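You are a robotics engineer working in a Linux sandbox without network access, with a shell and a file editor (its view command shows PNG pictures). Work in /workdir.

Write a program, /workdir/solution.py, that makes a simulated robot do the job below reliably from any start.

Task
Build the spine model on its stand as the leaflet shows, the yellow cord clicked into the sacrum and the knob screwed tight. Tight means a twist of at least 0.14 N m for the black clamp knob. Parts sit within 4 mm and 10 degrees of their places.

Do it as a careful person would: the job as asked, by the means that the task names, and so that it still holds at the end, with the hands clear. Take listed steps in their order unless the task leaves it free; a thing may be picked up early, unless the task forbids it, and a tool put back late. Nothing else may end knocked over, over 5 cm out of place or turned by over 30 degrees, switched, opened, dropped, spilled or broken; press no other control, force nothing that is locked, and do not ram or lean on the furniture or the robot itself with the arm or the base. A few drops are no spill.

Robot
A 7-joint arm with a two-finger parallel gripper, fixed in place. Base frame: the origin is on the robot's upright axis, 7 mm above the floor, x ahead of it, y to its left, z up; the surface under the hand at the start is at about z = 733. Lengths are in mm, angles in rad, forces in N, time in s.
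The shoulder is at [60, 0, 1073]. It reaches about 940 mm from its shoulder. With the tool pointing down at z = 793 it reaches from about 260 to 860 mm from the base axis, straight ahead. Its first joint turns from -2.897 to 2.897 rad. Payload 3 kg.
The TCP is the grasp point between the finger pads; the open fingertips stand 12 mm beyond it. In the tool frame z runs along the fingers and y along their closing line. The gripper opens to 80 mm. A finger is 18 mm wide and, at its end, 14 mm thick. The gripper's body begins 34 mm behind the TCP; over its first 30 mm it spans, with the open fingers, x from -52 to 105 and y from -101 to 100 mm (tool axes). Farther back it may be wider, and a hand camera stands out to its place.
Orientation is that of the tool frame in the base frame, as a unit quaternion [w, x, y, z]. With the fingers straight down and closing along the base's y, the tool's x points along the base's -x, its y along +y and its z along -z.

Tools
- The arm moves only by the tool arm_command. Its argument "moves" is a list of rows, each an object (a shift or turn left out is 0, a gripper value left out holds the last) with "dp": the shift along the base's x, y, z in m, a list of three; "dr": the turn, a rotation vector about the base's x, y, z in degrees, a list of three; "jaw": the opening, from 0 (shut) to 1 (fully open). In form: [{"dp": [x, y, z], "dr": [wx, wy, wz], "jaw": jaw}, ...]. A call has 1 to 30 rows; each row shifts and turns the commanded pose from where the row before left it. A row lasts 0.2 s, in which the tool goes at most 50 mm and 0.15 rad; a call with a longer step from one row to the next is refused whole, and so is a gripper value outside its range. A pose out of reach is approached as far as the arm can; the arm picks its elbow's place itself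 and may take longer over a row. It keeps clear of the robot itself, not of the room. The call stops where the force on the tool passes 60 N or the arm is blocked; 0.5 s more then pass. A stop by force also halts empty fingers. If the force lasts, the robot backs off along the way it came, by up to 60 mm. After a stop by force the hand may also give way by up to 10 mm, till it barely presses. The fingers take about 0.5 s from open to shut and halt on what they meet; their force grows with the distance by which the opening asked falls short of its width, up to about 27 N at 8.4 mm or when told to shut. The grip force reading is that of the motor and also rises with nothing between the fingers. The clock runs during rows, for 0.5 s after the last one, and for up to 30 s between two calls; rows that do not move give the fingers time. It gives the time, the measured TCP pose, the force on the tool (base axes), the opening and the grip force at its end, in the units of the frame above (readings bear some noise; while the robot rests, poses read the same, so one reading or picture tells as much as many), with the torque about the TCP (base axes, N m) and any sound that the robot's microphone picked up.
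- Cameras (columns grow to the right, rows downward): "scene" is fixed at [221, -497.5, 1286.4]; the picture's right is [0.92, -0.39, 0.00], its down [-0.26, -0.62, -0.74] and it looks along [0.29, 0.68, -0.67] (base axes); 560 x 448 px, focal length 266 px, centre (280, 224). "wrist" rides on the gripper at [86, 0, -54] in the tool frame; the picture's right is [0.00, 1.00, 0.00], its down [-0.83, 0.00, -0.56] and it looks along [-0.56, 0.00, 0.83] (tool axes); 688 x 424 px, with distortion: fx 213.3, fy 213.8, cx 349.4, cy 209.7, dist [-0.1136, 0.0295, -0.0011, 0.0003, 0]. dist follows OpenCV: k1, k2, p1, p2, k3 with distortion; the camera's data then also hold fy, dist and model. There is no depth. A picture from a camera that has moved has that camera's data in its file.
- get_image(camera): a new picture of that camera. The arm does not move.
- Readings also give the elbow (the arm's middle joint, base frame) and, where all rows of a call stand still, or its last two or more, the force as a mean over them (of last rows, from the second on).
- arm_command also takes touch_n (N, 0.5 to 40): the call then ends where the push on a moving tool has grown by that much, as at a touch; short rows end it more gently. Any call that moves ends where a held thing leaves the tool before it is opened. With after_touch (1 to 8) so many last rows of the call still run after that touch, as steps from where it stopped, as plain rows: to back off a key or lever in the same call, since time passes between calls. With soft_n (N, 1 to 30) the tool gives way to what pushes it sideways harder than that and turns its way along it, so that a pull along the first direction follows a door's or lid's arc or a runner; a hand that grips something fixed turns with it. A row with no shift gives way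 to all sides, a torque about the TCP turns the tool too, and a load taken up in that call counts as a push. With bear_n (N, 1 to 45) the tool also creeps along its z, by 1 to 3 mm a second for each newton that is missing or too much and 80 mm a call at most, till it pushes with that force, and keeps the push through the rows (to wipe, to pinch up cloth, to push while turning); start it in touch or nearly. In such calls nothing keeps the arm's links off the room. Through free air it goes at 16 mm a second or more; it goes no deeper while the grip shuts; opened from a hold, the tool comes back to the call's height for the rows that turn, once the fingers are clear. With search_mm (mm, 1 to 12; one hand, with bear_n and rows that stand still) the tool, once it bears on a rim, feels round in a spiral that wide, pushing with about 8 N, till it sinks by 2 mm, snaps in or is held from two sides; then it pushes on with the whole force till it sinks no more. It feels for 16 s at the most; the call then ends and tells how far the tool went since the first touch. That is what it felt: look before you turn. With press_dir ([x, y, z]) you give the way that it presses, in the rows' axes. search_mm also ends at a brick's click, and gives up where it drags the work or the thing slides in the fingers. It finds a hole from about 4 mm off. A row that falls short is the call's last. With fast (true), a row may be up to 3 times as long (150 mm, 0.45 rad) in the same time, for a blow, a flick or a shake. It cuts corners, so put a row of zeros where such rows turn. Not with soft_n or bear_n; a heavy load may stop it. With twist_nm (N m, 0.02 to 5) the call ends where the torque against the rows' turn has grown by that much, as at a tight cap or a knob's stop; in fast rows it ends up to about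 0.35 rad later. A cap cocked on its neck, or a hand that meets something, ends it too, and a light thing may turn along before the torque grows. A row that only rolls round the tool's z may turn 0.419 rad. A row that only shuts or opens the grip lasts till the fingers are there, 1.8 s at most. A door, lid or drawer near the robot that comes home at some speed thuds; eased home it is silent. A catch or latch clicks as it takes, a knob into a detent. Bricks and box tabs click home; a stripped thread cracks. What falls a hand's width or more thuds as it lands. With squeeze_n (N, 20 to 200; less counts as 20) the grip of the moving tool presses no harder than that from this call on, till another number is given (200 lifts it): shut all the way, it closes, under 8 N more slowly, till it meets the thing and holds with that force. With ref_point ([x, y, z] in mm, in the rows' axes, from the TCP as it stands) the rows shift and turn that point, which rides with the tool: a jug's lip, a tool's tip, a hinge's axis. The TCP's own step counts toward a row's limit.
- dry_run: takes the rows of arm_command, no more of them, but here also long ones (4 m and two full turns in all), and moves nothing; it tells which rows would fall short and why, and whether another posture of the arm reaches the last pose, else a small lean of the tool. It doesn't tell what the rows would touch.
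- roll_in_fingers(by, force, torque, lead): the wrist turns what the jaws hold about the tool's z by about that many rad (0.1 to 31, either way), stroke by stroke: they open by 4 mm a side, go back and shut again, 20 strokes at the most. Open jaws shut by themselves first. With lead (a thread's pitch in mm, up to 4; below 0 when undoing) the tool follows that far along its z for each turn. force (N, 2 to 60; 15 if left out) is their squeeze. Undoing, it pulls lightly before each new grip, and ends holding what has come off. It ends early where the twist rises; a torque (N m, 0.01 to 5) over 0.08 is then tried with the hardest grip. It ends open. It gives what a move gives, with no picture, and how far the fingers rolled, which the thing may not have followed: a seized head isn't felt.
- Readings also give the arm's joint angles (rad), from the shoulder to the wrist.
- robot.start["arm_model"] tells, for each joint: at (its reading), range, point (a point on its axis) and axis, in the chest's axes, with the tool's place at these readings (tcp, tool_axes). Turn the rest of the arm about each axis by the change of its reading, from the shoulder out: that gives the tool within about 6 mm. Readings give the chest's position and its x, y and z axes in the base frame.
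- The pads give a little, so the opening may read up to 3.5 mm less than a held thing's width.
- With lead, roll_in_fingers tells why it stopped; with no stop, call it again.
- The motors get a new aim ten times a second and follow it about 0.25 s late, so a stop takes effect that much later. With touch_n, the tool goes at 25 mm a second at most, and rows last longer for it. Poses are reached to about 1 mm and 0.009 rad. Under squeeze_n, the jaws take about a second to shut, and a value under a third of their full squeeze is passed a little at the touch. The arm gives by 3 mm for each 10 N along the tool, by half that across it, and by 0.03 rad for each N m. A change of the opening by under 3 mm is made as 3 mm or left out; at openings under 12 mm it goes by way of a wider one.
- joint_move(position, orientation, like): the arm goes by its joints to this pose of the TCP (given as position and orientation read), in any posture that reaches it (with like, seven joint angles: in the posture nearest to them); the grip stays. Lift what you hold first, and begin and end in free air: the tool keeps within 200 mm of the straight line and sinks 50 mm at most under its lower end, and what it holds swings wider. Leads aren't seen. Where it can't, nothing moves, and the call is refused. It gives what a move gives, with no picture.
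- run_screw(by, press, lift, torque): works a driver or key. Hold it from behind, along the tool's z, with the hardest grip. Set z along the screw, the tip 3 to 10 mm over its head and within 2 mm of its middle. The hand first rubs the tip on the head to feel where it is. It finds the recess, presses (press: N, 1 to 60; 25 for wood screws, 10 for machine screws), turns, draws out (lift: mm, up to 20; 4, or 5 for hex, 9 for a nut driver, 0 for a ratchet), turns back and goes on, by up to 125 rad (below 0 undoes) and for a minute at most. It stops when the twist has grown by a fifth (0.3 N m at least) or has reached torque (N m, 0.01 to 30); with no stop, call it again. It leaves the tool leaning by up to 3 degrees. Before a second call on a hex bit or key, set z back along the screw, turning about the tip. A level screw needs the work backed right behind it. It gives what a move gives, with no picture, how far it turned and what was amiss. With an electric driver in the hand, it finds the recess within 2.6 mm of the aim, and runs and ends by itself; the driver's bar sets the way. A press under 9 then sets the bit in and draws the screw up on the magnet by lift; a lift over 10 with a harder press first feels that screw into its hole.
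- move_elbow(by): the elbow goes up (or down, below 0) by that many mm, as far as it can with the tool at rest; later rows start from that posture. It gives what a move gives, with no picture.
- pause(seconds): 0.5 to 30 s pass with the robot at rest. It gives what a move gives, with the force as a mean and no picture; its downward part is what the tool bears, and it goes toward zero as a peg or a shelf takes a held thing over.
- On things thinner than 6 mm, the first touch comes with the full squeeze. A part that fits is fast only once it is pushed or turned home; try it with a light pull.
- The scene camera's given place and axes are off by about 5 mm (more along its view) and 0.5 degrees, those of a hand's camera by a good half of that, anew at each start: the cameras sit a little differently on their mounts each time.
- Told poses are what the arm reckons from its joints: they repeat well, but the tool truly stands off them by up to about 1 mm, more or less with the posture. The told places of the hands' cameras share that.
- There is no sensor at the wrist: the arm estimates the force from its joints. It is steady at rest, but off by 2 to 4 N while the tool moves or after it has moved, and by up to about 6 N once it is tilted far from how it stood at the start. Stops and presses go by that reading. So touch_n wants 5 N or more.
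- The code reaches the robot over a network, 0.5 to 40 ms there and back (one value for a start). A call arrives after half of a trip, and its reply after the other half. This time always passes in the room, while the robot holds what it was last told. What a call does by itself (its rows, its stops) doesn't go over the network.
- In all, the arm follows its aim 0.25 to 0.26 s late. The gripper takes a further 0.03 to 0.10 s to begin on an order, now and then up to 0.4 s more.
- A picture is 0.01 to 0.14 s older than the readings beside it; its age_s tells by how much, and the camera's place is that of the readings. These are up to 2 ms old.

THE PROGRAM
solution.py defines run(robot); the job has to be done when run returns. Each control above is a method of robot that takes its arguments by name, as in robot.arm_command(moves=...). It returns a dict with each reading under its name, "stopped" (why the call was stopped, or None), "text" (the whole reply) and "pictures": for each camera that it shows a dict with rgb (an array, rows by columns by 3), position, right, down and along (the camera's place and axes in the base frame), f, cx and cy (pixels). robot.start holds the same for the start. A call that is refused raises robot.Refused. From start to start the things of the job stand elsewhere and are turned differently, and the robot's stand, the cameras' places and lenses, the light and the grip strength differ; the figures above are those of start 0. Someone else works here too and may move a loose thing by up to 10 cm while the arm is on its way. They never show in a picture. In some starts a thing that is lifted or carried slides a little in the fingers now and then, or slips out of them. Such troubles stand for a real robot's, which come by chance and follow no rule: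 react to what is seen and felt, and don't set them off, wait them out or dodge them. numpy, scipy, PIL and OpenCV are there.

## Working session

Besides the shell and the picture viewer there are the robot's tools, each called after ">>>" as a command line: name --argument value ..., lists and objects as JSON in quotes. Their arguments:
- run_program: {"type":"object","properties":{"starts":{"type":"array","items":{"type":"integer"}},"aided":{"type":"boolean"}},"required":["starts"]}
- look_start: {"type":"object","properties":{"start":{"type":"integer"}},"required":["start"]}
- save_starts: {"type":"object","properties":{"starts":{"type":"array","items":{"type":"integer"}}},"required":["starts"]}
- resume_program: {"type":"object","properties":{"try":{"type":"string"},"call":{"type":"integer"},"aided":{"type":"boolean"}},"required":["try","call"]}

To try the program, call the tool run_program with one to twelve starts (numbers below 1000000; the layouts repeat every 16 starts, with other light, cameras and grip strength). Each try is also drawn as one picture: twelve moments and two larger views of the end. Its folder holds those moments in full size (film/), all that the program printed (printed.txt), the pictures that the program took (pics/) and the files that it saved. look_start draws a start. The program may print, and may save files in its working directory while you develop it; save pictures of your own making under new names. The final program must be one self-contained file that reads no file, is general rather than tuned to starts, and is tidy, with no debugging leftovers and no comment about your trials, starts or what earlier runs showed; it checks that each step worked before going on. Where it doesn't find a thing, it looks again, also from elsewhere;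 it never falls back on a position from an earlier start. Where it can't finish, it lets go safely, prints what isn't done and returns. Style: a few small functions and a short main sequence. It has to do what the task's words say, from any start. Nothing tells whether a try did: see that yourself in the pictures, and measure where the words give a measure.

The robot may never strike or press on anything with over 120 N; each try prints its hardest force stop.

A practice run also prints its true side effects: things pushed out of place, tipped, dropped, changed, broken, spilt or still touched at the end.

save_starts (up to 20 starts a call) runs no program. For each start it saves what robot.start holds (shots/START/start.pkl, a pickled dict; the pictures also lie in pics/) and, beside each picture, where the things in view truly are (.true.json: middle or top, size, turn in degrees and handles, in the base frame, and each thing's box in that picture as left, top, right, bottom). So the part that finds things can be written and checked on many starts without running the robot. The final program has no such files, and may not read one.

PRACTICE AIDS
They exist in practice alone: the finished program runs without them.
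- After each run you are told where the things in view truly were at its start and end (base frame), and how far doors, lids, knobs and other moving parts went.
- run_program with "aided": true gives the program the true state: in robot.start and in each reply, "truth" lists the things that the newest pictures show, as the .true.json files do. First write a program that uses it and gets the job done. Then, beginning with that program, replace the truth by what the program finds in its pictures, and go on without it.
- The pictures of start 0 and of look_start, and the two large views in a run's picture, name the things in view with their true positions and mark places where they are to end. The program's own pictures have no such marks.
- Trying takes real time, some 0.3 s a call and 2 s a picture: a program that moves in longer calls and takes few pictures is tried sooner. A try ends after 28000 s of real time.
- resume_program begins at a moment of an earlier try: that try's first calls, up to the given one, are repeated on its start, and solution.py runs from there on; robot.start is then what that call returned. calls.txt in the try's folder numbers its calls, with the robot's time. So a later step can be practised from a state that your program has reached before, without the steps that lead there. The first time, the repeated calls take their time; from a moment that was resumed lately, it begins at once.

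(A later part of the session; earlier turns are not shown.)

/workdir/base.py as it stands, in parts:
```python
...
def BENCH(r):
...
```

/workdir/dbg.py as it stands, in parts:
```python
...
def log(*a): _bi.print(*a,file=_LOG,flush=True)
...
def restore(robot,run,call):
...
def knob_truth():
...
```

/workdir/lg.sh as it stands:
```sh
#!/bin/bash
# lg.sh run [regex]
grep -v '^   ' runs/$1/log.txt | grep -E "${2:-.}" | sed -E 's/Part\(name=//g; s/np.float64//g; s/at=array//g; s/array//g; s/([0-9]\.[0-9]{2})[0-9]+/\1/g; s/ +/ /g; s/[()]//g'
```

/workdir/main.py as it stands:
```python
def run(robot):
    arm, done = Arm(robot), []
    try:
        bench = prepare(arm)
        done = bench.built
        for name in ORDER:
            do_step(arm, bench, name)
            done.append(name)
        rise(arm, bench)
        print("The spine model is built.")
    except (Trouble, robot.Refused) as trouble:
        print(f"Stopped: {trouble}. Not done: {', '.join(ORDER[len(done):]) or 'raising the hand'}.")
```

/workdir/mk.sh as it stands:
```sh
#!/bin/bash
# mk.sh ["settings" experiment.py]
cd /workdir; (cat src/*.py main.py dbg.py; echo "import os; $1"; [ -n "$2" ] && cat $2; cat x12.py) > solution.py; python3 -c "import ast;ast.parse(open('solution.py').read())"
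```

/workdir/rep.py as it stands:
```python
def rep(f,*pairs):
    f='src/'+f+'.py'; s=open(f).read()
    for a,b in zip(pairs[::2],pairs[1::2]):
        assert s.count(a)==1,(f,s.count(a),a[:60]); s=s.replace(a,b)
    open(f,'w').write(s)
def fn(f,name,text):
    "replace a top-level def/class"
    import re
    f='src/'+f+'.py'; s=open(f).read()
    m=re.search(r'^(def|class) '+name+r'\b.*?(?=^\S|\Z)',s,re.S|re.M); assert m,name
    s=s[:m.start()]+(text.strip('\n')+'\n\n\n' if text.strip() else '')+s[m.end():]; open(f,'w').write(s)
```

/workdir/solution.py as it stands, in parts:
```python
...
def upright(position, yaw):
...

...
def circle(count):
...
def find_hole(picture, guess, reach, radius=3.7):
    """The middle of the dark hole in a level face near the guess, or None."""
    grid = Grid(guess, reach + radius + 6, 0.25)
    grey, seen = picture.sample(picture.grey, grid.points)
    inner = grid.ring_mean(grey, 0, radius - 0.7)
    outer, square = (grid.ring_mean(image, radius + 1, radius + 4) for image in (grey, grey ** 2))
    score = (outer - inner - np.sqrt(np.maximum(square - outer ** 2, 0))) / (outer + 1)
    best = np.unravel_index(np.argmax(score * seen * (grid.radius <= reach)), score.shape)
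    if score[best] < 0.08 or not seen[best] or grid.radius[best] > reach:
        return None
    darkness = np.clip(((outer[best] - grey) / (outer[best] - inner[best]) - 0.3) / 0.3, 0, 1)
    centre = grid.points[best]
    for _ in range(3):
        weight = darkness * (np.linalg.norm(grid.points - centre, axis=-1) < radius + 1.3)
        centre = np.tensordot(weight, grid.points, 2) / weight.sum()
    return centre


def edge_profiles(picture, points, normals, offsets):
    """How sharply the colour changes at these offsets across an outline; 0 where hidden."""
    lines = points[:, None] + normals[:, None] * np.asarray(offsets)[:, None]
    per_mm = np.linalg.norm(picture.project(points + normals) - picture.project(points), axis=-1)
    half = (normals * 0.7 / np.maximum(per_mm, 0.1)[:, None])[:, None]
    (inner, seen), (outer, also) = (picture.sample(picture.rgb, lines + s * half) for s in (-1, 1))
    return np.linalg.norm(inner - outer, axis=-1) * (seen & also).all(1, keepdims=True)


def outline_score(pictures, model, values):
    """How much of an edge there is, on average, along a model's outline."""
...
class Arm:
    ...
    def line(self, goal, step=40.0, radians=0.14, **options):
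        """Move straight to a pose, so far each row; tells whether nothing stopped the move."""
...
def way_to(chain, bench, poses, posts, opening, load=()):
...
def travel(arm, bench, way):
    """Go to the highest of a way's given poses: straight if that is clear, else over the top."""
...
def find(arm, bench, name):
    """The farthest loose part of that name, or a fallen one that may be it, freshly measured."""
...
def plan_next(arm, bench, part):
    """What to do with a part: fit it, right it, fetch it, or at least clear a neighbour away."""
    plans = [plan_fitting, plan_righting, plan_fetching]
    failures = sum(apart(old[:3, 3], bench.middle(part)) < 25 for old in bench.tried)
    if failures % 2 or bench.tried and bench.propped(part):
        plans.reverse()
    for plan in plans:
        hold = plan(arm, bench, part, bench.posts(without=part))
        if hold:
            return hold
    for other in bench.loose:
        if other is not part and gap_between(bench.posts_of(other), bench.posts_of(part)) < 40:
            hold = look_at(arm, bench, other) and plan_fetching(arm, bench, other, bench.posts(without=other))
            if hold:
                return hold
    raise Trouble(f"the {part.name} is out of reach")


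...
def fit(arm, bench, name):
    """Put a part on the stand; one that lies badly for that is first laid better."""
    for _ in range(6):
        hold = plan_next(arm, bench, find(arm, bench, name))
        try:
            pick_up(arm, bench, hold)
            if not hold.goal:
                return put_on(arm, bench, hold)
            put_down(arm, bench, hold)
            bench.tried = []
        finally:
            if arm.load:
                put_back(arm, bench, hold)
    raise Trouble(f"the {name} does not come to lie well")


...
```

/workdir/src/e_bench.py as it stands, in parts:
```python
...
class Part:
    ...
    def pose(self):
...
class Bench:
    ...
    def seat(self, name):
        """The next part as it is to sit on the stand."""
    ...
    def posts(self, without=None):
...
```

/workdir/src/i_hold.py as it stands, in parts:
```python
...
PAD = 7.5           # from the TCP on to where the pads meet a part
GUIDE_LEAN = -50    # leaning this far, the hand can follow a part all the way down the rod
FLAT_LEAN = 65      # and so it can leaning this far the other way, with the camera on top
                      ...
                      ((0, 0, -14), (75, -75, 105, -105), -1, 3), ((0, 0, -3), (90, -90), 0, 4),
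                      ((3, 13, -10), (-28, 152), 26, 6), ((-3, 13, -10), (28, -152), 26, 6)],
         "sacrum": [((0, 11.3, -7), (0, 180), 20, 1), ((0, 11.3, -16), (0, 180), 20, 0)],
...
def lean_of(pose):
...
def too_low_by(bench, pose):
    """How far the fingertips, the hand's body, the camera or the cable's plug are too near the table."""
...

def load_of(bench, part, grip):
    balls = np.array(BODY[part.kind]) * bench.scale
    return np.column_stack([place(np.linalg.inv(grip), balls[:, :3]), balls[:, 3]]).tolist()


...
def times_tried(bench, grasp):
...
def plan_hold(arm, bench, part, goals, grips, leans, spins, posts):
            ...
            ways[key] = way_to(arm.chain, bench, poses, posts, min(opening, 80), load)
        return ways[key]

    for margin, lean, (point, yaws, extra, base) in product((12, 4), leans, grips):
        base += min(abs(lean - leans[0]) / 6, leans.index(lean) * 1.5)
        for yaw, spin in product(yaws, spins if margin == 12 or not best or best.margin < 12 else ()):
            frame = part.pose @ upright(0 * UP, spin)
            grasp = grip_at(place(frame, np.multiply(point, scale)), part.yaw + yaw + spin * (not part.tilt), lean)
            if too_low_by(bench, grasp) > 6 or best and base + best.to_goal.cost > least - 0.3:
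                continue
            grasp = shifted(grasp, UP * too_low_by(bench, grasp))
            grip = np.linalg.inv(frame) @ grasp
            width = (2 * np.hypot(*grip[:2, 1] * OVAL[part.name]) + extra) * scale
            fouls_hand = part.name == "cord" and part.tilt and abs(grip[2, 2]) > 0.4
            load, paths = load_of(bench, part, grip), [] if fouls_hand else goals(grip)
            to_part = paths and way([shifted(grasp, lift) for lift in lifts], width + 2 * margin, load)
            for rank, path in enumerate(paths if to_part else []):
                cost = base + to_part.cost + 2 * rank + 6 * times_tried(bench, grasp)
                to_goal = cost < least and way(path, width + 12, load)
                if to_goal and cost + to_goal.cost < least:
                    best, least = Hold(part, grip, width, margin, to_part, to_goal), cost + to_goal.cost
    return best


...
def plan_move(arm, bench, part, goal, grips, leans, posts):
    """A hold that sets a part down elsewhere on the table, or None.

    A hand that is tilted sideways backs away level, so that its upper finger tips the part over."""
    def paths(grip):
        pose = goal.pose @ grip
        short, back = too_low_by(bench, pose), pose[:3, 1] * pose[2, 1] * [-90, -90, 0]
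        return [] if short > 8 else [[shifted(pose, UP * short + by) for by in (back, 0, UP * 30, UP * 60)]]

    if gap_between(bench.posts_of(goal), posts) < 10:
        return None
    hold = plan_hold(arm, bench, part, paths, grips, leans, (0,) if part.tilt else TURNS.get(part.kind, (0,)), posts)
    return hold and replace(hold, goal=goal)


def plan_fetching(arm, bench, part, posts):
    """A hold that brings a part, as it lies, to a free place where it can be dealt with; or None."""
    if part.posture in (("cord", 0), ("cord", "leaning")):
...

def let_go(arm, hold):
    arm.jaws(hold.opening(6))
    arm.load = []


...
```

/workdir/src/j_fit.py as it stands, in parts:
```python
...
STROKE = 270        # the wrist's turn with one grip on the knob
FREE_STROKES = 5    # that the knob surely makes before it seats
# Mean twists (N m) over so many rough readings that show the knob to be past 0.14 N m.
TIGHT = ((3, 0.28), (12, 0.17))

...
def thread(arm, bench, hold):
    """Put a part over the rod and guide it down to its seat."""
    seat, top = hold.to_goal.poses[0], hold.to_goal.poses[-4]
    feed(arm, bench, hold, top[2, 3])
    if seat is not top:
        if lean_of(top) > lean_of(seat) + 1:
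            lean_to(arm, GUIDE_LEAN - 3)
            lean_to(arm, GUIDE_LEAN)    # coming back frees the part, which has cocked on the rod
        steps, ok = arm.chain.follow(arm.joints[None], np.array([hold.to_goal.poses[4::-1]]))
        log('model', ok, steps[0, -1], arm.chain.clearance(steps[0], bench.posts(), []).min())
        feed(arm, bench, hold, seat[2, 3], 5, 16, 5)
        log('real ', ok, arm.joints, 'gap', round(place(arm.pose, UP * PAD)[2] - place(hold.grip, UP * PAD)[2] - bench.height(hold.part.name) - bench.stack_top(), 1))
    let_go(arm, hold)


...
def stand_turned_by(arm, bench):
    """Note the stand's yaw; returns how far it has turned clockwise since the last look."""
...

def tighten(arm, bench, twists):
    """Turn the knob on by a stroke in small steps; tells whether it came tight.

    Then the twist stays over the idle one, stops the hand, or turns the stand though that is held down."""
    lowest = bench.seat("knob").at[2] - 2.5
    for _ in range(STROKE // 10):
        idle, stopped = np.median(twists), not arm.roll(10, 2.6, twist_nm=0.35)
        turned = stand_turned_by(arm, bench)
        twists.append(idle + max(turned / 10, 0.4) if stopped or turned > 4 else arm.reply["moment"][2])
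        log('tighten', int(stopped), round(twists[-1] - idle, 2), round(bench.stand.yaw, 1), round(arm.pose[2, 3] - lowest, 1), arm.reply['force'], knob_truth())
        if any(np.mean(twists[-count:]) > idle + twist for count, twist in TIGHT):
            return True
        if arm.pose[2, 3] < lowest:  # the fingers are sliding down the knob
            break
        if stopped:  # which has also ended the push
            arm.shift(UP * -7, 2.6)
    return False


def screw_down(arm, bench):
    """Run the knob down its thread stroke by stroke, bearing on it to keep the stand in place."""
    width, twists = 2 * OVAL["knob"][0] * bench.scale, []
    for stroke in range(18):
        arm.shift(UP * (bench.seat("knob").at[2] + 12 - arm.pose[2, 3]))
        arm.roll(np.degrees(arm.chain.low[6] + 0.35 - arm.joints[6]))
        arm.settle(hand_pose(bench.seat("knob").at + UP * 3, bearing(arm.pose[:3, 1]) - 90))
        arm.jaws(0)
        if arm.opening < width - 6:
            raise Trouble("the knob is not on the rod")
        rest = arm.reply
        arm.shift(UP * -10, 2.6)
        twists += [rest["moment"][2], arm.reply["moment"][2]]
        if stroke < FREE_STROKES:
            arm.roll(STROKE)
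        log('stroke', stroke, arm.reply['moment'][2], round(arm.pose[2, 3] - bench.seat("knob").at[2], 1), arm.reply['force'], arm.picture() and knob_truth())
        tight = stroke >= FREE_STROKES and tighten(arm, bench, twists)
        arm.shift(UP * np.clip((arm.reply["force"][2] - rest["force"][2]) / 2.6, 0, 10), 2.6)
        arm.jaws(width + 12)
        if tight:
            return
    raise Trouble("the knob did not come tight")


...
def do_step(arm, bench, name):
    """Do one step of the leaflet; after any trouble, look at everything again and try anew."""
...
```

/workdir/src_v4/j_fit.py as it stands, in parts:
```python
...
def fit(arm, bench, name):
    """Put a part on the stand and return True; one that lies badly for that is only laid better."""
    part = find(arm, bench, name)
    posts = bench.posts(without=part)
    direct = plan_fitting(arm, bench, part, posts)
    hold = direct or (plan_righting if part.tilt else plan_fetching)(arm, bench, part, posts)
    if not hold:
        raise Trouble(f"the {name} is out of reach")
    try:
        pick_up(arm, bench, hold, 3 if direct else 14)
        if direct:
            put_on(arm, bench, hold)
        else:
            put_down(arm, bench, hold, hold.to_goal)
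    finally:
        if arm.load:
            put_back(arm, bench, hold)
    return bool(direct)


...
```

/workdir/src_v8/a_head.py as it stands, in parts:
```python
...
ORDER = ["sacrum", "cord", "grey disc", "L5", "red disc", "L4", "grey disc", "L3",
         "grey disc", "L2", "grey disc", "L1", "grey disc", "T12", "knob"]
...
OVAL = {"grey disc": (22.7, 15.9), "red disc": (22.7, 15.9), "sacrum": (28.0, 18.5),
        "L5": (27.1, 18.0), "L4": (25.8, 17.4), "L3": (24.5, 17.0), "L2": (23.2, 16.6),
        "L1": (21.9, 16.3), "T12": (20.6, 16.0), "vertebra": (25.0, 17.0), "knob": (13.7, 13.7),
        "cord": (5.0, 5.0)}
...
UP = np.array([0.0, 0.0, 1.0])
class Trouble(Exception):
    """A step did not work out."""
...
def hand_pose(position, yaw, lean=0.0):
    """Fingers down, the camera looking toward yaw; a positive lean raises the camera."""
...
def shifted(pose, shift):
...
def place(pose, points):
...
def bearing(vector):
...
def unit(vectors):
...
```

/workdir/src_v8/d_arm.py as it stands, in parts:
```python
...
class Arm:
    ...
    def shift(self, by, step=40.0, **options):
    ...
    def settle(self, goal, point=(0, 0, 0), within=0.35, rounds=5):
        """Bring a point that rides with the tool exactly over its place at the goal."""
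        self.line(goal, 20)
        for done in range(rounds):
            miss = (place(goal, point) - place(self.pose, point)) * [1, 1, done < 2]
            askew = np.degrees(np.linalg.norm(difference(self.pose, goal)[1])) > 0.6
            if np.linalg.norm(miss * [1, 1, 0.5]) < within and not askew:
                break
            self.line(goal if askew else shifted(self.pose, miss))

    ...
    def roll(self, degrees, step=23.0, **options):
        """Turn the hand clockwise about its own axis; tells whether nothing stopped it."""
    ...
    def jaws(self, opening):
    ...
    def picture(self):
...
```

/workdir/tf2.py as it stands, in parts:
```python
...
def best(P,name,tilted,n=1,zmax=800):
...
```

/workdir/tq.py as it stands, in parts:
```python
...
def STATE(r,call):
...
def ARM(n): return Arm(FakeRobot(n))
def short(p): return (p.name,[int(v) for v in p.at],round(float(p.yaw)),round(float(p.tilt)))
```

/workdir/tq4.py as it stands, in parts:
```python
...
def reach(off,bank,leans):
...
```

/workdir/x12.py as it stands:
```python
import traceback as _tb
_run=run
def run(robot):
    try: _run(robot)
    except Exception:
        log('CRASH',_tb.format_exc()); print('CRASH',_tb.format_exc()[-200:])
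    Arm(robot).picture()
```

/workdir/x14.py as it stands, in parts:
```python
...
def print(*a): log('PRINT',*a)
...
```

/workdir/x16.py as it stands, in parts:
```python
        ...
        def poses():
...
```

```bash
cd /workdir && cp -r src src_v9 && cat > ed4.py <<'E'
from rep import *
rep('d_arm','''            if np.linalg.norm(miss * [1, 1, 0.5]) < within and not askew:
                break
''','''            blocked = np.linalg.norm(miss) > 6
            if blocked or np.linalg.norm(miss * [1, 1, 0.5]) < within and not askew:
                break
''')
fn('j_fit','tighten','''
def tighten(arm, bench, twists):
    """Turn the knob on by a stroke in small steps; tells whether it came tight.

    Then the twist stays over the idle one, stops the hand, turns the held-down stand or makes the fingers skid."""
    for _ in range(STROKE // 10):
        level, idle = arm.pose[2, 3], np.median(twists)
        stopped = not arm.roll(10, 2.6, twist_nm=0.35)
        turned, skidded = stand_turned_by(arm, bench), arm.pose[2, 3] < level - 0.65
        twists.append(idle + max(turned / 10, 0.4) if stopped or turned > 4
                      else max(arm.reply["moment"][2], idle + 0.32) if skidded else arm.reply["moment"][2])
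        log('tighten', int(stopped), round(twists[-1] - idle, 2), round(arm.reply["moment"][2] - idle, 2), round(bench.stand.yaw, 1), round(arm.pose[2, 3] - bench.seat("knob").at[2], 1), arm.reply['force'], knob_truth())
        if any(np.mean(twists[-count:]) > idle + twist for count, twist in TIGHT):
            return True
        if arm.pose[2, 3] < bench.seat("knob").at[2] - 2.5:  # the fingertips are nearing the top bone
            break
        if stopped:  # which has also ended the push
            arm.shift(UP * -LIGHT_PUSH, 2.6)
    return False
''')
fn('j_fit','screw_down','''
def screw_down(arm, bench, free_strokes):
    """Run the knob down its thread stroke by stroke, bearing on it to keep the stand in place."""
    width, grasp = 2 * OVAL["knob"][0] * bench.scale, bench.seat("knob").at + UP * 3
    push, twists = FIRM_PUSH if free_strokes else LIGHT_PUSH, []
    for stroke in range(18):
        arm.shift(UP * (grasp[2] + 9 - arm.pose[2, 3]))
        arm.roll(np.degrees(arm.chain.low[6] + 0.35 - arm.joints[6]))
        arm.settle(hand_pose(grasp, bearing(arm.pose[:3, 1]) - 90))
        arm.jaws(0)
        if arm.opening < width - 6:
            raise Trouble("the knob is not on the rod")
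        rest = arm.reply
        arm.shift(UP * -push, 2.6)
        twists += [rest["moment"][2], arm.reply["moment"][2]]
        if stroke < free_strokes:
            arm.roll(STROKE)
        log('stroke', stroke, push, round(arm.pose[2, 3] - bench.seat("knob").at[2], 1), arm.reply['force'], arm.picture() and knob_truth())
        tight = stroke >= free_strokes and tighten(arm, bench, twists)
        if arm.pose[2, 3] < rest["position"][2] - 2.5:  # the pads do not hold so much
            push = LIGHT_PUSH
        arm.shift(UP * np.clip((arm.reply["force"][2] - rest["force"][2]) / 2.6, 0, FIRM_PUSH), 2.6)
        arm.jaws(width + 12)
        if tight:
            return
    raise Trouble("the knob did not come tight")
''')
rep('j_fit','''    let_go(arm, hold)
    screw_down(arm, bench)''','''    let_go(arm, hold)
    screw_down(arm, bench, FREE_STROKES)''','''            screw_down(arm, bench)''','''            screw_down(arm, bench, 0)''',
'''FREE_STROKES = 5    # that the knob surely makes before it seats
''','''FREE_STROKES = 5    # that the knob surely makes before it seats
FIRM_PUSH, LIGHT_PUSH = 10, 7  # how far the hand is told to go down on the knob; it gives about 2 N a mm
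''')
rep('i_hold','''((-3, 13, -10), (28, -152), 26, 6)],''','''((-3, 13, -10), (28, -152), 26, 6),
                      ((0, 47, -10), (90, -90, 75, -75, 105, -105), -38, 8)],''',
'''def load_of(''','''def too_far_by(arm, pose):
    """The level shift by which the point between the pads is beyond the stretched arm's reach."""
    lever = place(pose, UP * PAD) - arm.chain.shoulder
    return unit(lever * [1, 1, 0]) * max(np.hypot(*lever[:2]) - np.sqrt(REACH ** 2 - lever[2] ** 2), 0)


def load_of(''',
'''            if too_low_by(bench, grasp) > 6 or best and base + best.to_goal.cost > least - 0.3:
                continue
            grasp = shifted(grasp, UP * too_low_by(bench, grasp))
''','''            low, far = too_low_by(bench, grasp), too_far_by(arm, grasp)  # the pads' edges will do
            if low > 6 or np.linalg.norm(far) > 16 or best and base + best.to_goal.cost > least - 0.3:
                continue
            grasp = shifted(grasp, UP * low - far)
''',
'''GUIDE_LEAN = -50 ''','''REACH = 946         # from the shoulder to that point
GUIDE_LEAN = -50 ''')
E
python3 ed4.py && cat > te3.py <<'E'
from tq import *
for r,c,n in (('048_start4001',296,'red disc'),('048_start4003',None,'L5')):
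    b=STATE(r,c) if c else BENCH(r); arm=ARM(int(r[-4:]))
    p=[p for p in b.loose if p.name==n][0]; t=time.time()
    h=plan_fetching(arm,b,p,b.posts(without=p)); print(short(p),round(time.time()-t,1),h and (h.grip[:3,3],lean_of(h.to_part.poses[0]),h.width,h.to_part.cost,short(h.goal)))
E
python3 te3.py; grep -n STEP runs/048_start400[139]/log.txt | awk -F: '{print $1,$3}' | sed 's/runs.048_start//; s/.log.txt//' | tr '\n' ';'; cat x14.py | head -12
```

```text
('red disc', [790, -528, 753], 51, 0) 1.9 (array([-0.61, 16.64,  7.7 ]), np.float64(40.0), np.float64(46.33119888101681), np.float64(0.47036069491124455), ('red disc', [407, -578, 753], 51, 0))
('L5', [729, 641, 765], 148, 0) 0.4 (array([ 1.03, 51.49, -3.78]), np.float64(31.999999999999982), np.float64(15.387220006660241), np.float64(1.4855781668258072e-06), ('L5', [577, 433, 765], 148, 0))
4001 STEP 0 call 46;4001 STEP 1 call 92;4001 STEP 2 call 132;4001 STEP 3 call 180;4001 STEP 4 call 233;4001 STEP 4 call 296;4001 STEP 4 call 340;4001 STEP 4 call 384;4001 STEP 4 call 428;4001 STEP 4 call 472;4001 STEP 4 call 516;4001 STEP 4 call 560;4001 STEP 4 call 604;4001 STEP 4 call 648;4003 STEP 0 call 67;4003 STEP 1 call 116;4003 STEP 2 call 164;4003 STEP 2 call 178;4003 STEP 3 call 260;4003 STEP 3 call 290;4003 STEP 3 call 316;4003 STEP 3 call 342;4003 STEP 3 call 368;4003 STEP 3 call 394;4003 STEP 3 call 420;4003 STEP 3 call 446;4003 STEP 3 call 472;4003 STEP 3 call 498;4009 STEP 0 call 43;4009 STEP 1 call 87;4009 STEP 2 call 137;4009 STEP 3 call 222;4009 STEP 4 call 271;4009 STEP 5 call 308;4009 STEP 6 call 353;4009 STEP 7 call 438;4009 STEP 7 call 462;4009 STEP 8 call 552;4009 STEP 8 call 563;4009 STEP 9 call 625;4009 STEP 10 call 672;4009 STEP 11 call 719;4009 STEP 12 call 761;4009 STEP 13 call 800;4009 STEP 14 call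 837;4009 STEP 14 call 1283;4009 STEP 14 call 1323;_rng=np.random.default_rng(int(os.getcwd().split('start')[-1])+SEED); _dropped=set(); _put_on=put_on
def _truth(arm):
    arm.picture(); return [(t['name'][:8],[int(c) for c in t['centre']],int(t['yaw']),t['tilt']) for t in _TRUTH['t'] or [] if t['tilt']>3 and 'leaf' not in t['name']]
def put_on(arm,bench,hold):
    key=len(bench.built),hold.part.name
    if key not in _dropped and hold.part.kind in DROP:
        _dropped.add(key); rise(arm,bench)
        f=_rng.uniform(0.2,0.75); at=arm.pose[:3,3]*(1-f)+bench.tip*f
        if apart(at,bench.tip)<130: at=arm.pose[:3,3].copy()
        at[2]=arm.pose[2,3]+20; az=bearing(at-arm.chain.shoulder)
        for _ in range(20):
            g=hand_pose(at,az+_rng.uniform(-60,60),np.clip(lean_of(arm.pose)+_rng.uniform(-1,1)*TILT,-50,65)); q=arm.chain.postures(g,[0])
```

```bash
cd /workdir && python3 - <<'E'
from rep import *
rep('i_hold','cost = base + to_part.cost + 2 * rank + 6 * times_tried(bench, grasp)','cost = base + to_part.cost + 2 * rank + 6 * times_tried(bench, grasp) + np.linalg.norm(far) / 2')
E
cat > x17.py <<'E'
def run(robot):
    arm,bench=restore(robot,RUNDIR,CALL)
    for name in ORDER[len(bench.built):][:STEPS]:
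        do_step(arm,bench,name); bench.built.append(name); log('DONE',name,arm.reply['time'])
_fails=[0]
def print(*a):
    log('PRINT',*a); _bi.print(*a); _fails[0]+=a[0].startswith('Trying')
    if _fails[0]>3 and a[0].startswith('Trying'): raise RuntimeError('too many')
E
./mk.sh "RUNDIR='048_start4001'; CALL=296; STEPS=1" x17.py
```

```text
(no output)
```

>>> resume_program --try "048_start4001" --call 296 --aided true

```text
start 4001: the program ran to its end; ended at 728 s after 146 calls; force stops 0; side effects: none; picture: runs/049_start4001/film.png
truly, at the start (base frame, mm): model stand middle [691.0, -235.0, 887.0], turned -133.0 degrees; model sacrum middle [601.0, 48.0, 768.0], turned -105.0 degrees; grey spinal disc middle [476.0, -470.0, 748.0], turned 162.0 degrees; red tipped vertebra middle [736.0, 302.0, 759.0], turned -118.0 degrees; red spinal disc middle [782.0, -466.0, 748.0], turned -127.0 degrees; orange tipped vertebra middle [390.0, 54.0, 759.0], turned 176.0 degrees; grey spinal disc middle [543.0, -176.0, 748.0], turned -19.0 degrees; green tipped vertebra middle [716.0, -50.0, 759.0], turned -62.0 degrees; grey spinal disc middle [594.0, -552.0, 748.0], turned -153.0 degrees; blue tipped vertebra middle [719.0, -565.0, 759.0], turned 149.0 degrees; grey spinal disc middle [564.0, -66.0, 748.0], turned 52.0 degrees; purple tipped vertebra middle [429.0, 192.0, 759.0], turned -48.0 degrees; grey spinal disc middle [609.0, -456.0, 748.0], turned -131.0 degrees; black tipped vertebra middle [613.0, 205.0, 759.0], turned -85.0 degrees; yellow spinal cord rod middle [704.0, -413.0, 868.0], turned -1.0 degrees; black clamp knob middle [472.0, -164.0, 752.0], turned 179.0 degrees
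truly, at the end (base frame, mm): model stand middle [692.0, -236.0, 887.0], turned -134.0 degrees; model sacrum middle [694.0, -237.0, 784.0], turned -134.0 degrees; grey spinal disc middle [476.0, -470.0, 748.0], turned 162.0 degrees; red tipped vertebra middle [701.0, -243.0, 833.0], turned -132.0 degrees; red spinal disc middle [798.0, -534.0, 748.0], turned -133.0 degrees; orange tipped vertebra middle [390.0, 54.0, 759.0], turned 176.0 degrees; grey spinal disc middle [543.0, -176.0, 748.0], turned -19.0 degrees; green tipped vertebra middle [716.0, -50.0, 759.0], turned -62.0 degrees; blue tipped vertebra middle [522.0, -390.0, 759.0], turned 149.0 degrees; grey spinal disc middle [564.0, -66.0, 748.0], turned 52.0 degrees; purple tipped vertebra middle [429.0, 192.0, 759.0], turned -48.0 degrees; grey spinal disc middle [609.0, -456.0, 748.0], turned -131.0 degrees; black tipped vertebra middle [613.0, 205.0, 759.0], turned -85.0 degrees; yellow spinal cord rod middle [705.0, -248.0, 893.0], turned -137.0 degrees; black clamp knob middle [472.0, -164.0, 752.0], turned 179.0 degrees
Trying again: the fingers did not close on the red disc.
Trying again: the red disc is out of reach.
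Trying again: the red disc is out of reach.
Trying again: the red disc is out of reach.
CRASH 2168, in print
    if _fails[0]>3 and a[0].startswith('Trying'): raise RuntimeError('too many')
                                                  ^^^^^^^^^^^^^^^^^^^^^^^^^^^^^^
RuntimeError: too many
```

```bash
cd /workdir && grep -B14 -m1 TROUBLE runs/049_start4001/log.txt | cut -c1-170
```

```text
   > 301 495.4 (429) [776.9, -517.3, 1105.1] F [0.3, 1.7, -0.1] Mz -0.43 w 71.4 q [-0.91  0.92  0.54  0.94 -0.65  0.71 -2.8 ] 
   > 302 497.6 (430) [777.1, -519.1, 823.2] F [0.2, 3.7, 1.3] Mz -0.38 w 71.4 q [-0.82  1.32  0.34  0.87 -0.76  0.33 -2.66] 
   pic 1
shows red disc 13.2
   > 304 498.9 (432) [776.2, -517.3, 789.0] F [-0.4, 2.7, -0.7] Mz -0.32 w 71.4 q [-0.8   1.42  0.32  0.78 -0.75  0.32 -2.66] 
   > 305 499.7 (432) [777.2, -518.9, 792.1] F [-0.4, 2.9, -0.6] Mz -0.39 w 71.4 q [-0.8   1.42  0.33  0.77 -0.74  0.33 -2.67] 
   > 306 500.4 (433) [776.6, -518.0, 790.8] F [0.0, 2.7, -0.7] Mz -0.27 w 71.4 q [-0.8   1.42  0.33  0.78 -0.75  0.32 -2.66] 
   > 307 502.5 (434) [776.6, -518.1, 762.6] F [0.4, 1.6, 0.4] Mz -0.2 w 71.4 q [-0.78  1.54  0.35  0.62 -0.71  0.35 -2.74] 
   > 308 503.3 (435) [776.7, -518.1, 761.6] F [0.6, 1.8, 0.1] Mz -0.15 w 71.4 q [-0.78  1.55  0.35  0.61 -0.71  0.35 -2.75] 
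   > 309 504.6 (436) [777.2, -517.8, 761.4] F [0.9, 1.6, 0.0] Mz -0.21 w 0.0 q [-0.77  1.55  0.35  0.61 -0.71  0.35 -2.75] 
grip red disc 0.0 46.33119888101682 [-0.84 16.52  7.8 ] 40
   > 310 505.8 (437) [777.2, -517.8, 761.4] F [0.9, 1.6, 0.0] Mz -0.2 w 70.3 q [-0.77  1.55  0.35  0.61 -0.71  0.35 -2.75] 
   > 311 507.2 (438) [776.8, -518.2, 820.9] F [1.1, 3.0, 0.1] Mz -0.18 w 70.3 q [-0.82  1.32  0.33  0.87 -0.75  0.33 -2.66] 
PRINT Trying again: the fingers did not close on the red disc.
TROUBLE the fingers did not close on the red disc
```

```bash
cd /workdir && python3 - <<'E'
from rep import *
rep('i_hold','REACH = 946 ','REACH = 949 ','np.linalg.norm(far) > 16','np.linalg.norm(far) > 11')
E
python3 te3.py; ./mk.sh "RUNDIR='048_start4001'; CALL=296; STEPS=1" x17.py; sed -i 's/_fails\[0\]>3/_fails[0]>0/' solution.py
```

```text
('red disc', [790, -528, 753], 51, 0) 2.3 (array([ 0.47, 13.86,  7.57]), np.float64(45.0), np.float64(45.011623560933835), np.float64(1.114661905398206), ('red disc', [407, -578, 753], 51, 0))
('L5', [729, 641, 765], 148, 0) 0.4 (array([ 1.03, 51.49, -3.78]), np.float64(31.999999999999982), np.float64(15.387220006660241), np.float64(1.4855781668258072e-06), ('L5', [577, 433, 765], 148, 0))
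```

>>> resume_program --try "048_start4001" --call 296 --aided true

```text
start 4001: the program ran to its end; ended at 508 s after 16 calls; force stops 0; side effects: none; picture: runs/050_start4001/film.png
truly, at the start (base frame, mm): model stand middle [691.0, -235.0, 887.0], turned -133.0 degrees; model sacrum middle [601.0, 48.0, 768.0], turned -105.0 degrees; grey spinal disc middle [476.0, -470.0, 748.0], turned 162.0 degrees; red tipped vertebra middle [736.0, 302.0, 759.0], turned -118.0 degrees; red spinal disc middle [782.0, -466.0, 748.0], turned -127.0 degrees; orange tipped vertebra middle [390.0, 54.0, 759.0], turned 176.0 degrees; grey spinal disc middle [543.0, -176.0, 748.0], turned -19.0 degrees; green tipped vertebra middle [716.0, -50.0, 759.0], turned -62.0 degrees; grey spinal disc middle [594.0, -552.0, 748.0], turned -153.0 degrees; blue tipped vertebra middle [719.0, -565.0, 759.0], turned 149.0 degrees; grey spinal disc middle [564.0, -66.0, 748.0], turned 52.0 degrees; purple tipped vertebra middle [429.0, 192.0, 759.0], turned -48.0 degrees; grey spinal disc middle [609.0, -456.0, 748.0], turned -131.0 degrees; black tipped vertebra middle [613.0, 205.0, 759.0], turned -85.0 degrees; yellow spinal cord rod middle [704.0, -413.0, 868.0], turned -1.0 degrees; black clamp knob middle [472.0, -164.0, 752.0], turned 179.0 degrees
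truly, at the end (base frame, mm): model stand middle [692.0, -236.0, 887.0], turned -134.0 degrees; model sacrum middle [694.0, -237.0, 784.0], turned -134.0 degrees; grey spinal disc middle [476.0, -470.0, 748.0], turned 162.0 degrees; red tipped vertebra middle [701.0, -243.0, 833.0], turned -132.0 degrees; red spinal disc middle [806.0, -569.0, 748.0], turned -106.0 degrees; orange tipped vertebra middle [390.0, 54.0, 759.0], turned 176.0 degrees; grey spinal disc middle [543.0, -176.0, 748.0], turned -19.0 degrees; green tipped vertebra middle [716.0, -50.0, 759.0], turned -62.0 degrees; blue tipped vertebra middle [522.0, -390.0, 759.0], turned 149.0 degrees; grey spinal disc middle [564.0, -66.0, 748.0], turned 52.0 degrees; purple tipped vertebra middle [429.0, 192.0, 759.0], turned -48.0 degrees; grey spinal disc middle [609.0, -456.0, 748.0], turned -131.0 degrees; black tipped vertebra middle [613.0, 205.0, 759.0], turned -85.0 degrees; yellow spinal cord rod middle [705.0, -248.0, 893.0], turned -137.0 degrees; black clamp knob middle [472.0, -164.0, 752.0], turned 179.0 degrees
Trying again: the fingers did not close on the red disc.
CRASH 2168, in print
    if _fails[0]>0 and a[0].startswith('Trying'): raise RuntimeError('too many')
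                                                  ^^^^^^^^^^^^^^^^^^^^^^^^^^^^^^
RuntimeError: too many
```

```bash
cd /workdir && python3 - <<'E'
from rep import *
fn('i_hold','too_far_by','')
rep('i_hold','REACH = 949         # from the shoulder to that point\n','',' + np.linalg.norm(far) / 2','',
'''            low, far = too_low_by(bench, grasp), too_far_by(arm, grasp)  # the pads' edges will do
            if low > 6 or np.linalg.norm(far) > 11 or best and base + best.to_goal.cost > least - 0.3:
                continue
            grasp = shifted(grasp, UP * low - far)
''','''            if too_low_by(bench, grasp) > 6 or best and base + best.to_goal.cost > least - 0.3:
                continue
            grasp = shifted(grasp, UP * too_low_by(bench, grasp))
''',
'''    raise Trouble(f"the {part.name} is out of reach")
''','''    return None


def rake_in(arm, bench, part):
    """Draw a flat part that is too far off to be gripped a little nearer, with the fingertips on its near rim."""
    inward = unit((arm.chain.shoulder - part.at) * [1, 1, 0])
    rim = place(part.pose, circle(36) * [*np.multiply(OVAL[part.name], bench.scale) - 5, 0])
    press = hand_pose(rim[np.argmax(rim @ inward)], bearing(inward), 48) @ upright((9, 0, -12), 0)
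    way = way_to(arm.chain, bench, [shifted(press, UP * z) for z in (-2, 20, 50)], bench.posts(without=part), 0)
    if part.tilt or part.name == "cord" or not way:
        raise Trouble(f"the {part.name} is out of reach")
    arm.jaws(0)
    travel(arm, bench, way)
    arm.settle(way.poses[1], within=0.8)
    if not arm.line(shifted(press, UP * -5), 1.8, touch_n=6):
        arm.shift(UP * -1.5)
        arm.shift(inward * 40, 4)
    arm.shift(UP * 50, 15)
''')
rep('j_fit','''        hold = plan_next(arm, bench, find(arm, bench, name))
        try:''','''        part = find(arm, bench, name)
        hold = plan_next(arm, bench, part)
        if not hold:
            rake_in(arm, bench, part)
            continue
        try:''')
E
./mk.sh "RUNDIR='048_start4001'; CALL=296; STEPS=1" x17.py; sed -i 's/_fails\[0\]>3/_fails[0]>0/' solution.py
```

```text
(no output)
```

>>> resume_program --try "048_start4001" --call 296 --aided true

```text
start 4001: the program ran to its end; ended at 776 s after 68 calls; force stops 0; side effects: none; picture: runs/051_start4001/film.png
truly, at the start (base frame, mm): model stand middle [691.0, -235.0, 887.0], turned -133.0 degrees; model sacrum middle [601.0, 48.0, 768.0], turned -105.0 degrees; grey spinal disc middle [476.0, -470.0, 748.0], turned 162.0 degrees; red tipped vertebra middle [736.0, 302.0, 759.0], turned -118.0 degrees; red spinal disc middle [782.0, -466.0, 748.0], turned -127.0 degrees; orange tipped vertebra middle [390.0, 54.0, 759.0], turned 176.0 degrees; grey spinal disc middle [543.0, -176.0, 748.0], turned -19.0 degrees; green tipped vertebra middle [716.0, -50.0, 759.0], turned -62.0 degrees; grey spinal disc middle [594.0, -552.0, 748.0], turned -153.0 degrees; blue tipped vertebra middle [719.0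, -565.0, 759.0], turned 149.0 degrees; grey spinal disc middle [564.0, -66.0, 748.0], turned 52.0 degrees; purple tipped vertebra middle [429.0, 192.0, 759.0], turned -48.0 degrees; grey spinal disc middle [609.0, -456.0, 748.0], turned -131.0 degrees; black tipped vertebra middle [613.0, 205.0, 759.0], turned -85.0 degrees; yellow spinal cord rod middle [704.0, -413.0, 868.0], turned -1.0 degrees; black clamp knob middle [472.0, -164.0, 752.0], turned 179.0 degrees
truly, at the end (base frame, mm): model stand middle [692.0, -236.0, 887.0], turned -134.0 degrees; model sacrum middle [694.0, -237.0, 784.0], turned -134.0 degrees; grey spinal disc middle [476.0, -470.0, 748.0], turned 162.0 degrees; red tipped vertebra middle [701.0, -243.0, 833.0], turned -132.0 degrees; red spinal disc middle [791.0, -528.0, 748.0], turned -128.0 degrees; orange tipped vertebra middle [390.0, 54.0, 759.0], turned 176.0 degrees; grey spinal disc middle [543.0, -176.0, 748.0], turned -19.0 degrees; green tipped vertebra middle [716.0, -50.0, 759.0], turned -62.0 degrees; blue tipped vertebra middle [493.0, -405.0, 759.0], turned 151.0 degrees; grey spinal disc middle [564.0, -66.0, 748.0], turned 52.0 degrees; purple tipped vertebra middle [429.0, 192.0, 759.0], turned -48.0 degrees; grey spinal disc middle [609.0, -456.0, 748.0], turned -131.0 degrees; black tipped vertebra middle [613.0, 205.0, 759.0], turned -85.0 degrees; yellow spinal cord rod middle [705.0, -248.0, 893.0], turned -137.0 degrees; black clamp knob middle [472.0, -164.0, 752.0], turned 179.0 degrees
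Trying again: the red disc does not come to lie well.
CRASH 2181, in print
    if _fails[0]>0 and a[0].startswith('Trying'): raise RuntimeError('too many')
                                                  ^^^^^^^^^^^^^^^^^^^^^^^^^^^^^^
RuntimeError: too many
```

```bash
cd /workdir && grep -v "pic " runs/051_start4001/log.txt | head -24 | sed -E 's/ q \[.*\]//; s/np.float64//g' | cut -c1-190; ./lg.sh 051_start4001 'look_at|grip' | cut -c1-150
```

```text
   > 0 486.8 (0) [738.6, -491.6, 803.9] F [0.3, 1.7, -0.2] Mz -0.14 w 68.5 {'taken': ''}
STEP 4 call 296
   > 297 487.6 (1) [740.1, -491.7, 803.7] F [0.0, 1.9, -0.4] Mz -0.15 w 68.5 
bore 0.22356062
look_at Part(name='red disc', at=array([ 790.03, -528.14,  753.6 ]), yaw=(51.147235514734355), tilt=0.0) Part(name='red disc', at=array([ 790.28, -528.43,  753.6 ]), yaw=(51.01422317752342),
   > 299 518.7 (70) [740.0, -491.8, 803.7] F [-0.1, 1.9, -0.6] Mz -0.14 w 0.0 
   > 300 520.9 (71) [739.2, -491.7, 1086.8] F [1.3, 1.3, -1.0] Mz -0.12 w 0.0 
   > 301 522.7 (72) [778.3, -522.3, 1087.8] F [1.2, 2.3, -0.5] Mz -0.31 w 0.0 
   > 302 524.6 (74) [778.0, -522.3, 818.1] F [0.3, 1.9, 0.4] Mz -0.31 w 0.0 
   > 303 525.7 (75) [778.5, -521.9, 787.7] F [1.0, 2.5, -0.1] Mz -0.39 w 0.0 
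   > 304 526.4 (75) [777.6, -522.6, 788.5] F [1.2, 2.2, 0.4] Mz -0.36 w 0.0 
   > 305 529.9 (78) [778.2, -523.6, 767.8] F [1.3, 3.2, 2.4] Mz -0.49 w 0.0 {'stopped in row 14': 'the force on the tool changed by as much as was asked; the commanded p'}
   > 306 530.7 (79) [778.4, -523.3, 767.7] F [1.4, 3.1, 4.5] Mz -0.33 w 0.0 
   > 307 533.2 (82) [745.6, -500.4, 766.6] F [0.4, 2.8, -0.3] Mz -0.37 w 0.0 {'the forearm leant on something, up to 8 N': ''}
   > 308 534.7 (83) [745.7, -499.9, 816.4] F [1.1, 3.0, -0.1] Mz -0.43 w 0.0 {'the forearm leant on something, up to 7 N': ''}
   > 309 536.1 (84) [740.2, -492.2, 803.5] F [0.4, 2.9, -0.1] Mz -0.31 w 0.0 
bore 0.21550824
look_at Part(name='red disc', at=array([ 790.28, -528.43,  753.6 ]), yaw=(51.01422317752342), tilt=0.0) Part(name='red disc', at=array([ 789.73, -528.56,  753.6 ]), yaw=(50.388199448744786),
   > 311 566.8 (154) [739.8, -492.2, 803.4] F [0.5, 3.1, 0.1] Mz -0.29 w 0.0 
   > 312 569.8 (157) [739.4, -492.9, 1087.9] F [1.0, 1.6, 0.3] Mz -0.14 w 0.0 
   > 313 572.2 (158) [776.9, -522.5, 1087.3] F [0.4, 3.0, 1.2] Mz -0.52 w 0.0 
   > 314 574.3 (160) [778.0, -522.2, 818.1] F [0.7, 3.7, -0.3] Mz -0.3 w 0.0 
   > 315 575.3 (160) [777.3, -522.6, 788.4] F [0.7, 3.9, 1.0] Mz -0.38 w 0.0 
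   > 316 578.6 (163) [777.6, -523.1, 768.0] F [0.8, 2.8, 1.2] Mz -0.22 w 0.0 {'stopped in row 14': 'the force on the tool changed by as much as was asked; the commanded p'}
look_at 'red disc', [ 790.03, -528.14, 753.6 ], yaw=51.14, tilt=0.0 'red disc', [ 790.28, -528.43, 753.6 ], yaw=51.01, tilt=0.0
look_at 'red disc', [ 790.28, -528.43, 753.6 ], yaw=51.01, tilt=0.0 'red disc', [ 789.73, -528.56, 753.6 ], yaw=50.38, tilt=0.0
look_at 'red disc', [ 789.73, -528.56, 753.6 ], yaw=50.38, tilt=0.0 'red disc', [ 790.46, -528.34, 753.6 ], yaw=50.87, tilt=0.0
look_at 'red disc', [ 790.46, -528.34, 753.6 ], yaw=50.87, tilt=0.0 'red disc', [ 790.21, -528.55, 753.6 ], yaw=52.70, tilt=0.0
look_at 'red disc', [ 790.21, -528.55, 753.6 ], yaw=52.70, tilt=0.0 'red disc', [ 790.7 , -528.55, 753.6 ], yaw=50.33, tilt=0.0
look_at 'red disc', [ 790.7 , -528.55, 753.6 ], yaw=50.33, tilt=0.0 'red disc', [ 790.47, -528.61, 753.6 ], yaw=52.07, tilt=0.0
```

```bash
cd /workdir && python3 - <<'E'
from rep import *
fn('i_hold','rake_in','')
rep('i_hold','''                return hold
    return None


def pick_up''','''                return hold
    raise Trouble(f"the {part.name} is out of reach")


def pick_up''')
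rep('j_fit','''        part = find(arm, bench, name)
        hold = plan_next(arm, bench, part)
        if not hold:
            rake_in(arm, bench, part)
            continue
        try:''','''        hold = plan_next(arm, bench, find(arm, bench, name))
        try:''')
E
diff src/i_hold.py src_v9/i_hold.py; for d in runs/04[5-8]_*; do grep -ohE "'[^']*(leant|struck|touch|bump|ramm)[^']*'" $d/log.txt | sort | uniq -c | sed "s|^|$d|"; done; cat runs/048_*/log.txt | grep -oE "[{,] ?'[a-z][^']*':" | sed -E 's/[0-9]+/N/g; s/^[{,] ?//' | sort | uniq -c | sort -rn | head -20;  ./mk.sh "RUNDIR='048_start4003'; CALL=290; STEPS=1" x17.py
```

```text
13,14c13
<                       ((3, 13, -10), (-28, 152), 26, 6), ((-3, 13, -10), (28, -152), 26, 6),
<                       ((0, 47, -10), (90, -90, 75, -75, 105, -105), -38, 8)],
---
>                       ((3, 13, -10), (-28, 152), 26, 6), ((-3, 13, -10), (28, -152), 26, 6)],
    105 'stops so far':
     96 'stopped in row N':
     19 'heard':
```

>>> resume_program --try "048_start4003" --call 290 --aided true

```text
start 4003: the program ran to its end; ended at 594 s after 99 calls; force stops 0; side effects: none; picture: runs/052_start4003/film.png
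truly, at the start (base frame, mm): model stand middle [836.0, 87.0, 888.0], turned -93.0 degrees; model sacrum middle [473.0, 438.0, 764.0], turned 83.0 degrees; grey spinal disc middle [508.0, 166.0, 744.0], turned -106.0 degrees; red tipped vertebra middle [690.0, 544.0, 755.0], turned 150.0 degrees; red spinal disc middle [569.0, 10.0, 744.0], turned 42.0 degrees; orange tipped vertebra middle [482.0, 271.0, 755.0], turned 20.0 degrees; grey spinal disc middle [588.0, 130.0, 744.0], turned -18.0 degrees; green tipped vertebra middle [644.0, 309.0, 755.0], turned 45.0 degrees; grey spinal disc middle [626.0, -223.0, 744.0], turned 79.0 degrees; blue tipped vertebra middle [686.0, 58.0, 755.0], turned -154.0 degrees; grey spinal disc middle [478.0, 27.0, 744.0], turned 40.0 degrees; purple tipped vertebra middle [543.0, 585.0, 755.0], turned 177.0 degrees; grey spinal disc middle [383.0, -145.0, 744.0], turned -89.0 degrees; black tipped vertebra middle [761.0, 356.0, 755.0], turned 5.0 degrees; yellow spinal cord rod middle [729.0, -79.0, 868.0], turned -4.0 degrees; black clamp knob middle [909.0, -102.0, 748.0], turned -90.0 degrees
truly, at the end (base frame, mm): model stand middle [788.0, 81.0, 888.0], turned -97.0 degrees; model sacrum middle [791.0, 80.0, 781.0], turned -94.0 degrees; grey spinal disc middle [508.0, 166.0, 744.0], turned -106.0 degrees; red tipped vertebra middle [801.0, 79.0, 832.0], turned -97.0 degrees; red spinal disc middle [569.0, 10.0, 744.0], turned 42.0 degrees; orange tipped vertebra middle [482.0, 271.0, 755.0], turned 20.0 degrees; grey spinal disc middle [588.0, 130.0, 744.0], turned -18.0 degrees; green tipped vertebra middle [644.0, 309.0, 755.0], turned 45.0 degrees; blue tipped vertebra middle [677.0, 58.0, 755.0], turned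 -156.0 degrees; grey spinal disc middle [478.0, 27.0, 744.0], turned 40.0 degrees; purple tipped vertebra middle [543.0, 585.0, 755.0], turned 177.0 degrees; grey spinal disc middle [383.0, -145.0, 744.0], turned -89.0 degrees; black tipped vertebra middle [761.0, 356.0, 755.0], turned 5.0 degrees; yellow spinal cord rod middle [807.0, 79.0, 894.0], turned -99.0 degrees; black clamp knob middle [909.0, -102.0, 748.0], turned -90.0 degrees
```

```bash
cd /workdir && ./lg.sh 052_start4003 'look_at|grip|DONE' | cut -c1-150; ./mk.sh "RUNDIR='048_start4009'; CALL=837; STEPS=1" x17.py
```

```text
look_at 'L5', [730.91, 642.59, 765.77], yaw=147.99, tilt=0.0 'L5', [729.95, 641.89, 765.77], yaw=148.04, tilt=0.0
grip L5 5.4 15.38 [ 0.91 51.06 -3.87] 32
look_at 'L5', [576.78, 433.48, 765.77], yaw=148.04, tilt=0.0 'L5', [596.83, 434.81, 765.77], yaw=133.28, tilt=0.0
grip L5 52.2 53.94 [ 0. -0.32 -1.67] 0
DONE L5 593.7
```

>>> resume_program --try "048_start4009" --call 837 --aided true

```text
start 4009: the program ran to its end; ended at 1593 s after 362 calls; force stops 0; side effects: none; picture: runs/053_start4009/film.png
truly, at the start (base frame, mm): model stand middle [419.0, 332.0, 883.0], turned 34.0 degrees; model sacrum middle [567.0, 419.0, 759.0], turned -29.0 degrees; grey spinal disc middle [532.0, 151.0, 739.0], turned 39.0 degrees; red tipped vertebra middle [320.0, 760.0, 749.0], turned -44.0 degrees; red spinal disc middle [697.0, 107.0, 739.0], turned 156.0 degrees; orange tipped vertebra middle [175.0, 733.0, 749.0], turned 111.0 degrees; grey spinal disc middle [672.0, 268.0, 739.0], turned 14.0 degrees; green tipped vertebra middle [481.0, 645.0, 749.0], turned -45.0 degrees; grey spinal disc middle [558.0, 274.0, 739.0], turned -97.0 degrees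; blue tipped vertebra middle [786.0, 308.0, 749.0], turned -165.0 degrees; grey spinal disc middle [872.0, 132.0, 739.0], turned -156.0 degrees; purple tipped vertebra middle [405.0, 521.0, 749.0], turned 117.0 degrees; grey spinal disc middle [671.0, 181.0, 739.0], turned -17.0 degrees; black tipped vertebra middle [296.0, 454.0, 749.0], turned 24.0 degrees; yellow spinal cord rod middle [745.0, 239.0, 863.0], turned 33.0 degrees; black clamp knob middle [687.0, 457.0, 743.0], turned 113.0 degrees
truly, at the end (base frame, mm): model stand middle [419.0, 332.0, 883.0], turned 35.0 degrees; model sacrum middle [418.0, 333.0, 775.0], turned 33.0 degrees; grey spinal disc middle [426.0, 323.0, 988.0], turned 35.0 degrees; red tipped vertebra middle [412.0, 341.0, 827.0], turned 37.0 degrees; orange tipped vertebra middle [412.0, 341.0, 863.0], turned 36.0 degrees; green tipped vertebra middle [414.0, 343.0, 900.0], turned 31.0 degrees; blue tipped vertebra middle [412.0, 341.0, 936.0], turned 38.0 degrees; purple tipped vertebra middle [412.0, 343.0, 972.0], turned 36.0 degrees; black tipped vertebra middle [412.0, 343.0, 1009.0], turned 35.0 degrees; yellow spinal cord rod middle [410.0, 347.0, 889.0], turned 69.0 degrees; black clamp knob middle [425.0, 323.0, 1030.0], turned 88.0 degrees
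```

```bash
cd /workdir; ./lg.sh 053_start4009 '^stroke' | sed -E "s/'model', //; s/'black', //" | cut -c1-110;  ./lg.sh 053_start4009 '^(tighten|stroke)' | awk '/^stroke/{printf "\n"} /^tighten/{printf "%s ",$6}'; echo;  ./lg.sh 053_start4009 '^(tighten|stroke)' | tail -12 | sed -E "s/'model', //; s/'black', //" | cut -c1-110
```

```text
stroke 0 10 -0.2 [-6.0, -4.4, 14.0] [[419, 332, 883], 35, 0, [425, 323, 1035], 97, 0]
stroke 1 7 1.3 [-5.4, -1.8, 12.4] [[419, 331, 883], 35, 0, [425, 323, 1035], -175, 0]
stroke 2 7 1.1 [-5.7, 1.4, 9.9] [[419, 331, 883], 35, 0, [425, 323, 1034], -85, 0]
stroke 3 7 1.1 [-2.4, -2.5, 12.4] [[419, 331, 883], 35, 0, [425, 323, 1033], 4, 0]
stroke 4 7 1.7 [-5.3, -2.4, 10.7] [[419, 331, 883], 35, 0, [425, 323, 1032], 96, 0]
stroke 5 7 2.2 [-2.6, -2.9, 12.9] [[419, 331, 883], 35, 0, [425, 323, 1032], 95, 0]
stroke 6 7 2.8 [-3.2, -3.1, 14.2] [[419, 332, 883], 35, 0, [425, 323, 1032], -178, 0]
stroke 7 7 2.6 [-2.1, -2.9, 12.2] [[419, 332, 883], 35, 0, [425, 323, 1031], -82, 0]
stroke 8 7 2.2 [-3.4, -2.9, 12.9] [[419, 332, 883], 35, 0, [425, 323, 1030], 88, 0]






2.0 2.0 1.7 1.5 1.4 1.2 1.2 1.1 1.0 1.0 1.0 0.9 0.9 0.8 0.6 0.5 0.4 0.3 0.2 0.1 -0.1 -0.1 -0.0 -0.1 -0.2 -0.3 -0.4 
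2.3 1.8 1.4 1.3 1.1 1.0 0.6 0.5 0.4 0.3 0.2 0.2 0.1 0.1 -0.0 -0.0 -0.0 -0.1 -0.2 -0.3 -0.3 -0.4 -0.4 -0.5 -0.5 -0.6 -0.6 
2.2 2.0 1.9 1.8 1.7 1.7 1.6 1.4 1.2 0.8 0.6 0.5 0.4 0.3 0.5 0.3 0.2 -0.2 -1.2 -1.5 -1.6 -1.3 -1.5 -1.8 -2.2 -2.3 -2.7 
0.1 -1.0 -1.1 
tighten 0 0.01 0.01 34.9 -1.5 [2.6, -1.6, 2.8] [[419, 332, 883], 35, 0, [425, 323, 1030], 98, 0]
tighten 0 0.06 0.06 34.5 -1.6 [2.8, -0.1, 4.7] [[419, 332, 883], 35, 0, [425, 323, 1030], 88, 0]
tighten 0 0.25 0.25 34.6 -1.3 [3.5, -2.2, 3.3] [[419, 332, 883], 35, 0, [425, 323, 1030], 88, 0]
tighten 0 0.09 0.09 34.5 -1.5 [-1.2, -0.5, 3.7] [[419, 332, 883], 35, 0, [425, 323, 1030], 88, 0]
tighten 0 0.08 0.08 34.4 -1.8 [2.8, -1.2, 2.8] [[419, 332, 883], 35, 0, [425, 323, 1030], 88, 0]
tighten 0 0.04 0.04 34.5 -2.2 [-0.2, -0.6, 2.8] [[419, 332, 883], 35, 0, [425, 323, 1030], 88, 0]
tighten 0 0.16 0.16 34.7 -2.3 [0.1, -0.5, 1.7] [[419, 332, 883], 35, 0, [425, 323, 1030], 88, 0]
tighten 0 0.19 0.19 34.2 -2.7 [-0.1, -1.5, 2.5] [[419, 332, 883], 35, 0, [425, 323, 1030], 88, 0]
stroke 8 7 2.2 [-3.4, -2.9, 12.9] [[419, 332, 883], 35, 0, [425, 323, 1030], 88, 0]
tighten 0 0.32 0.03 34.8 0.1 [0.0, -2.5, 11.2] [[419, 332, 883], 35, 0, [425, 323, 1030], 88, 0]
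tighten 0 0.32 0.09 35.3 -1.0 [1.5, 0.3, 6.4] [[419, 332, 883], 35, 0, [425, 323, 1030], 88, 0]
tighten 0 0.25 0.25 34.8 -1.1 [0.4, -1.7, 5.1] [[419, 332, 883], 35, 0, [425, 323, 1030], 88, 0]
```

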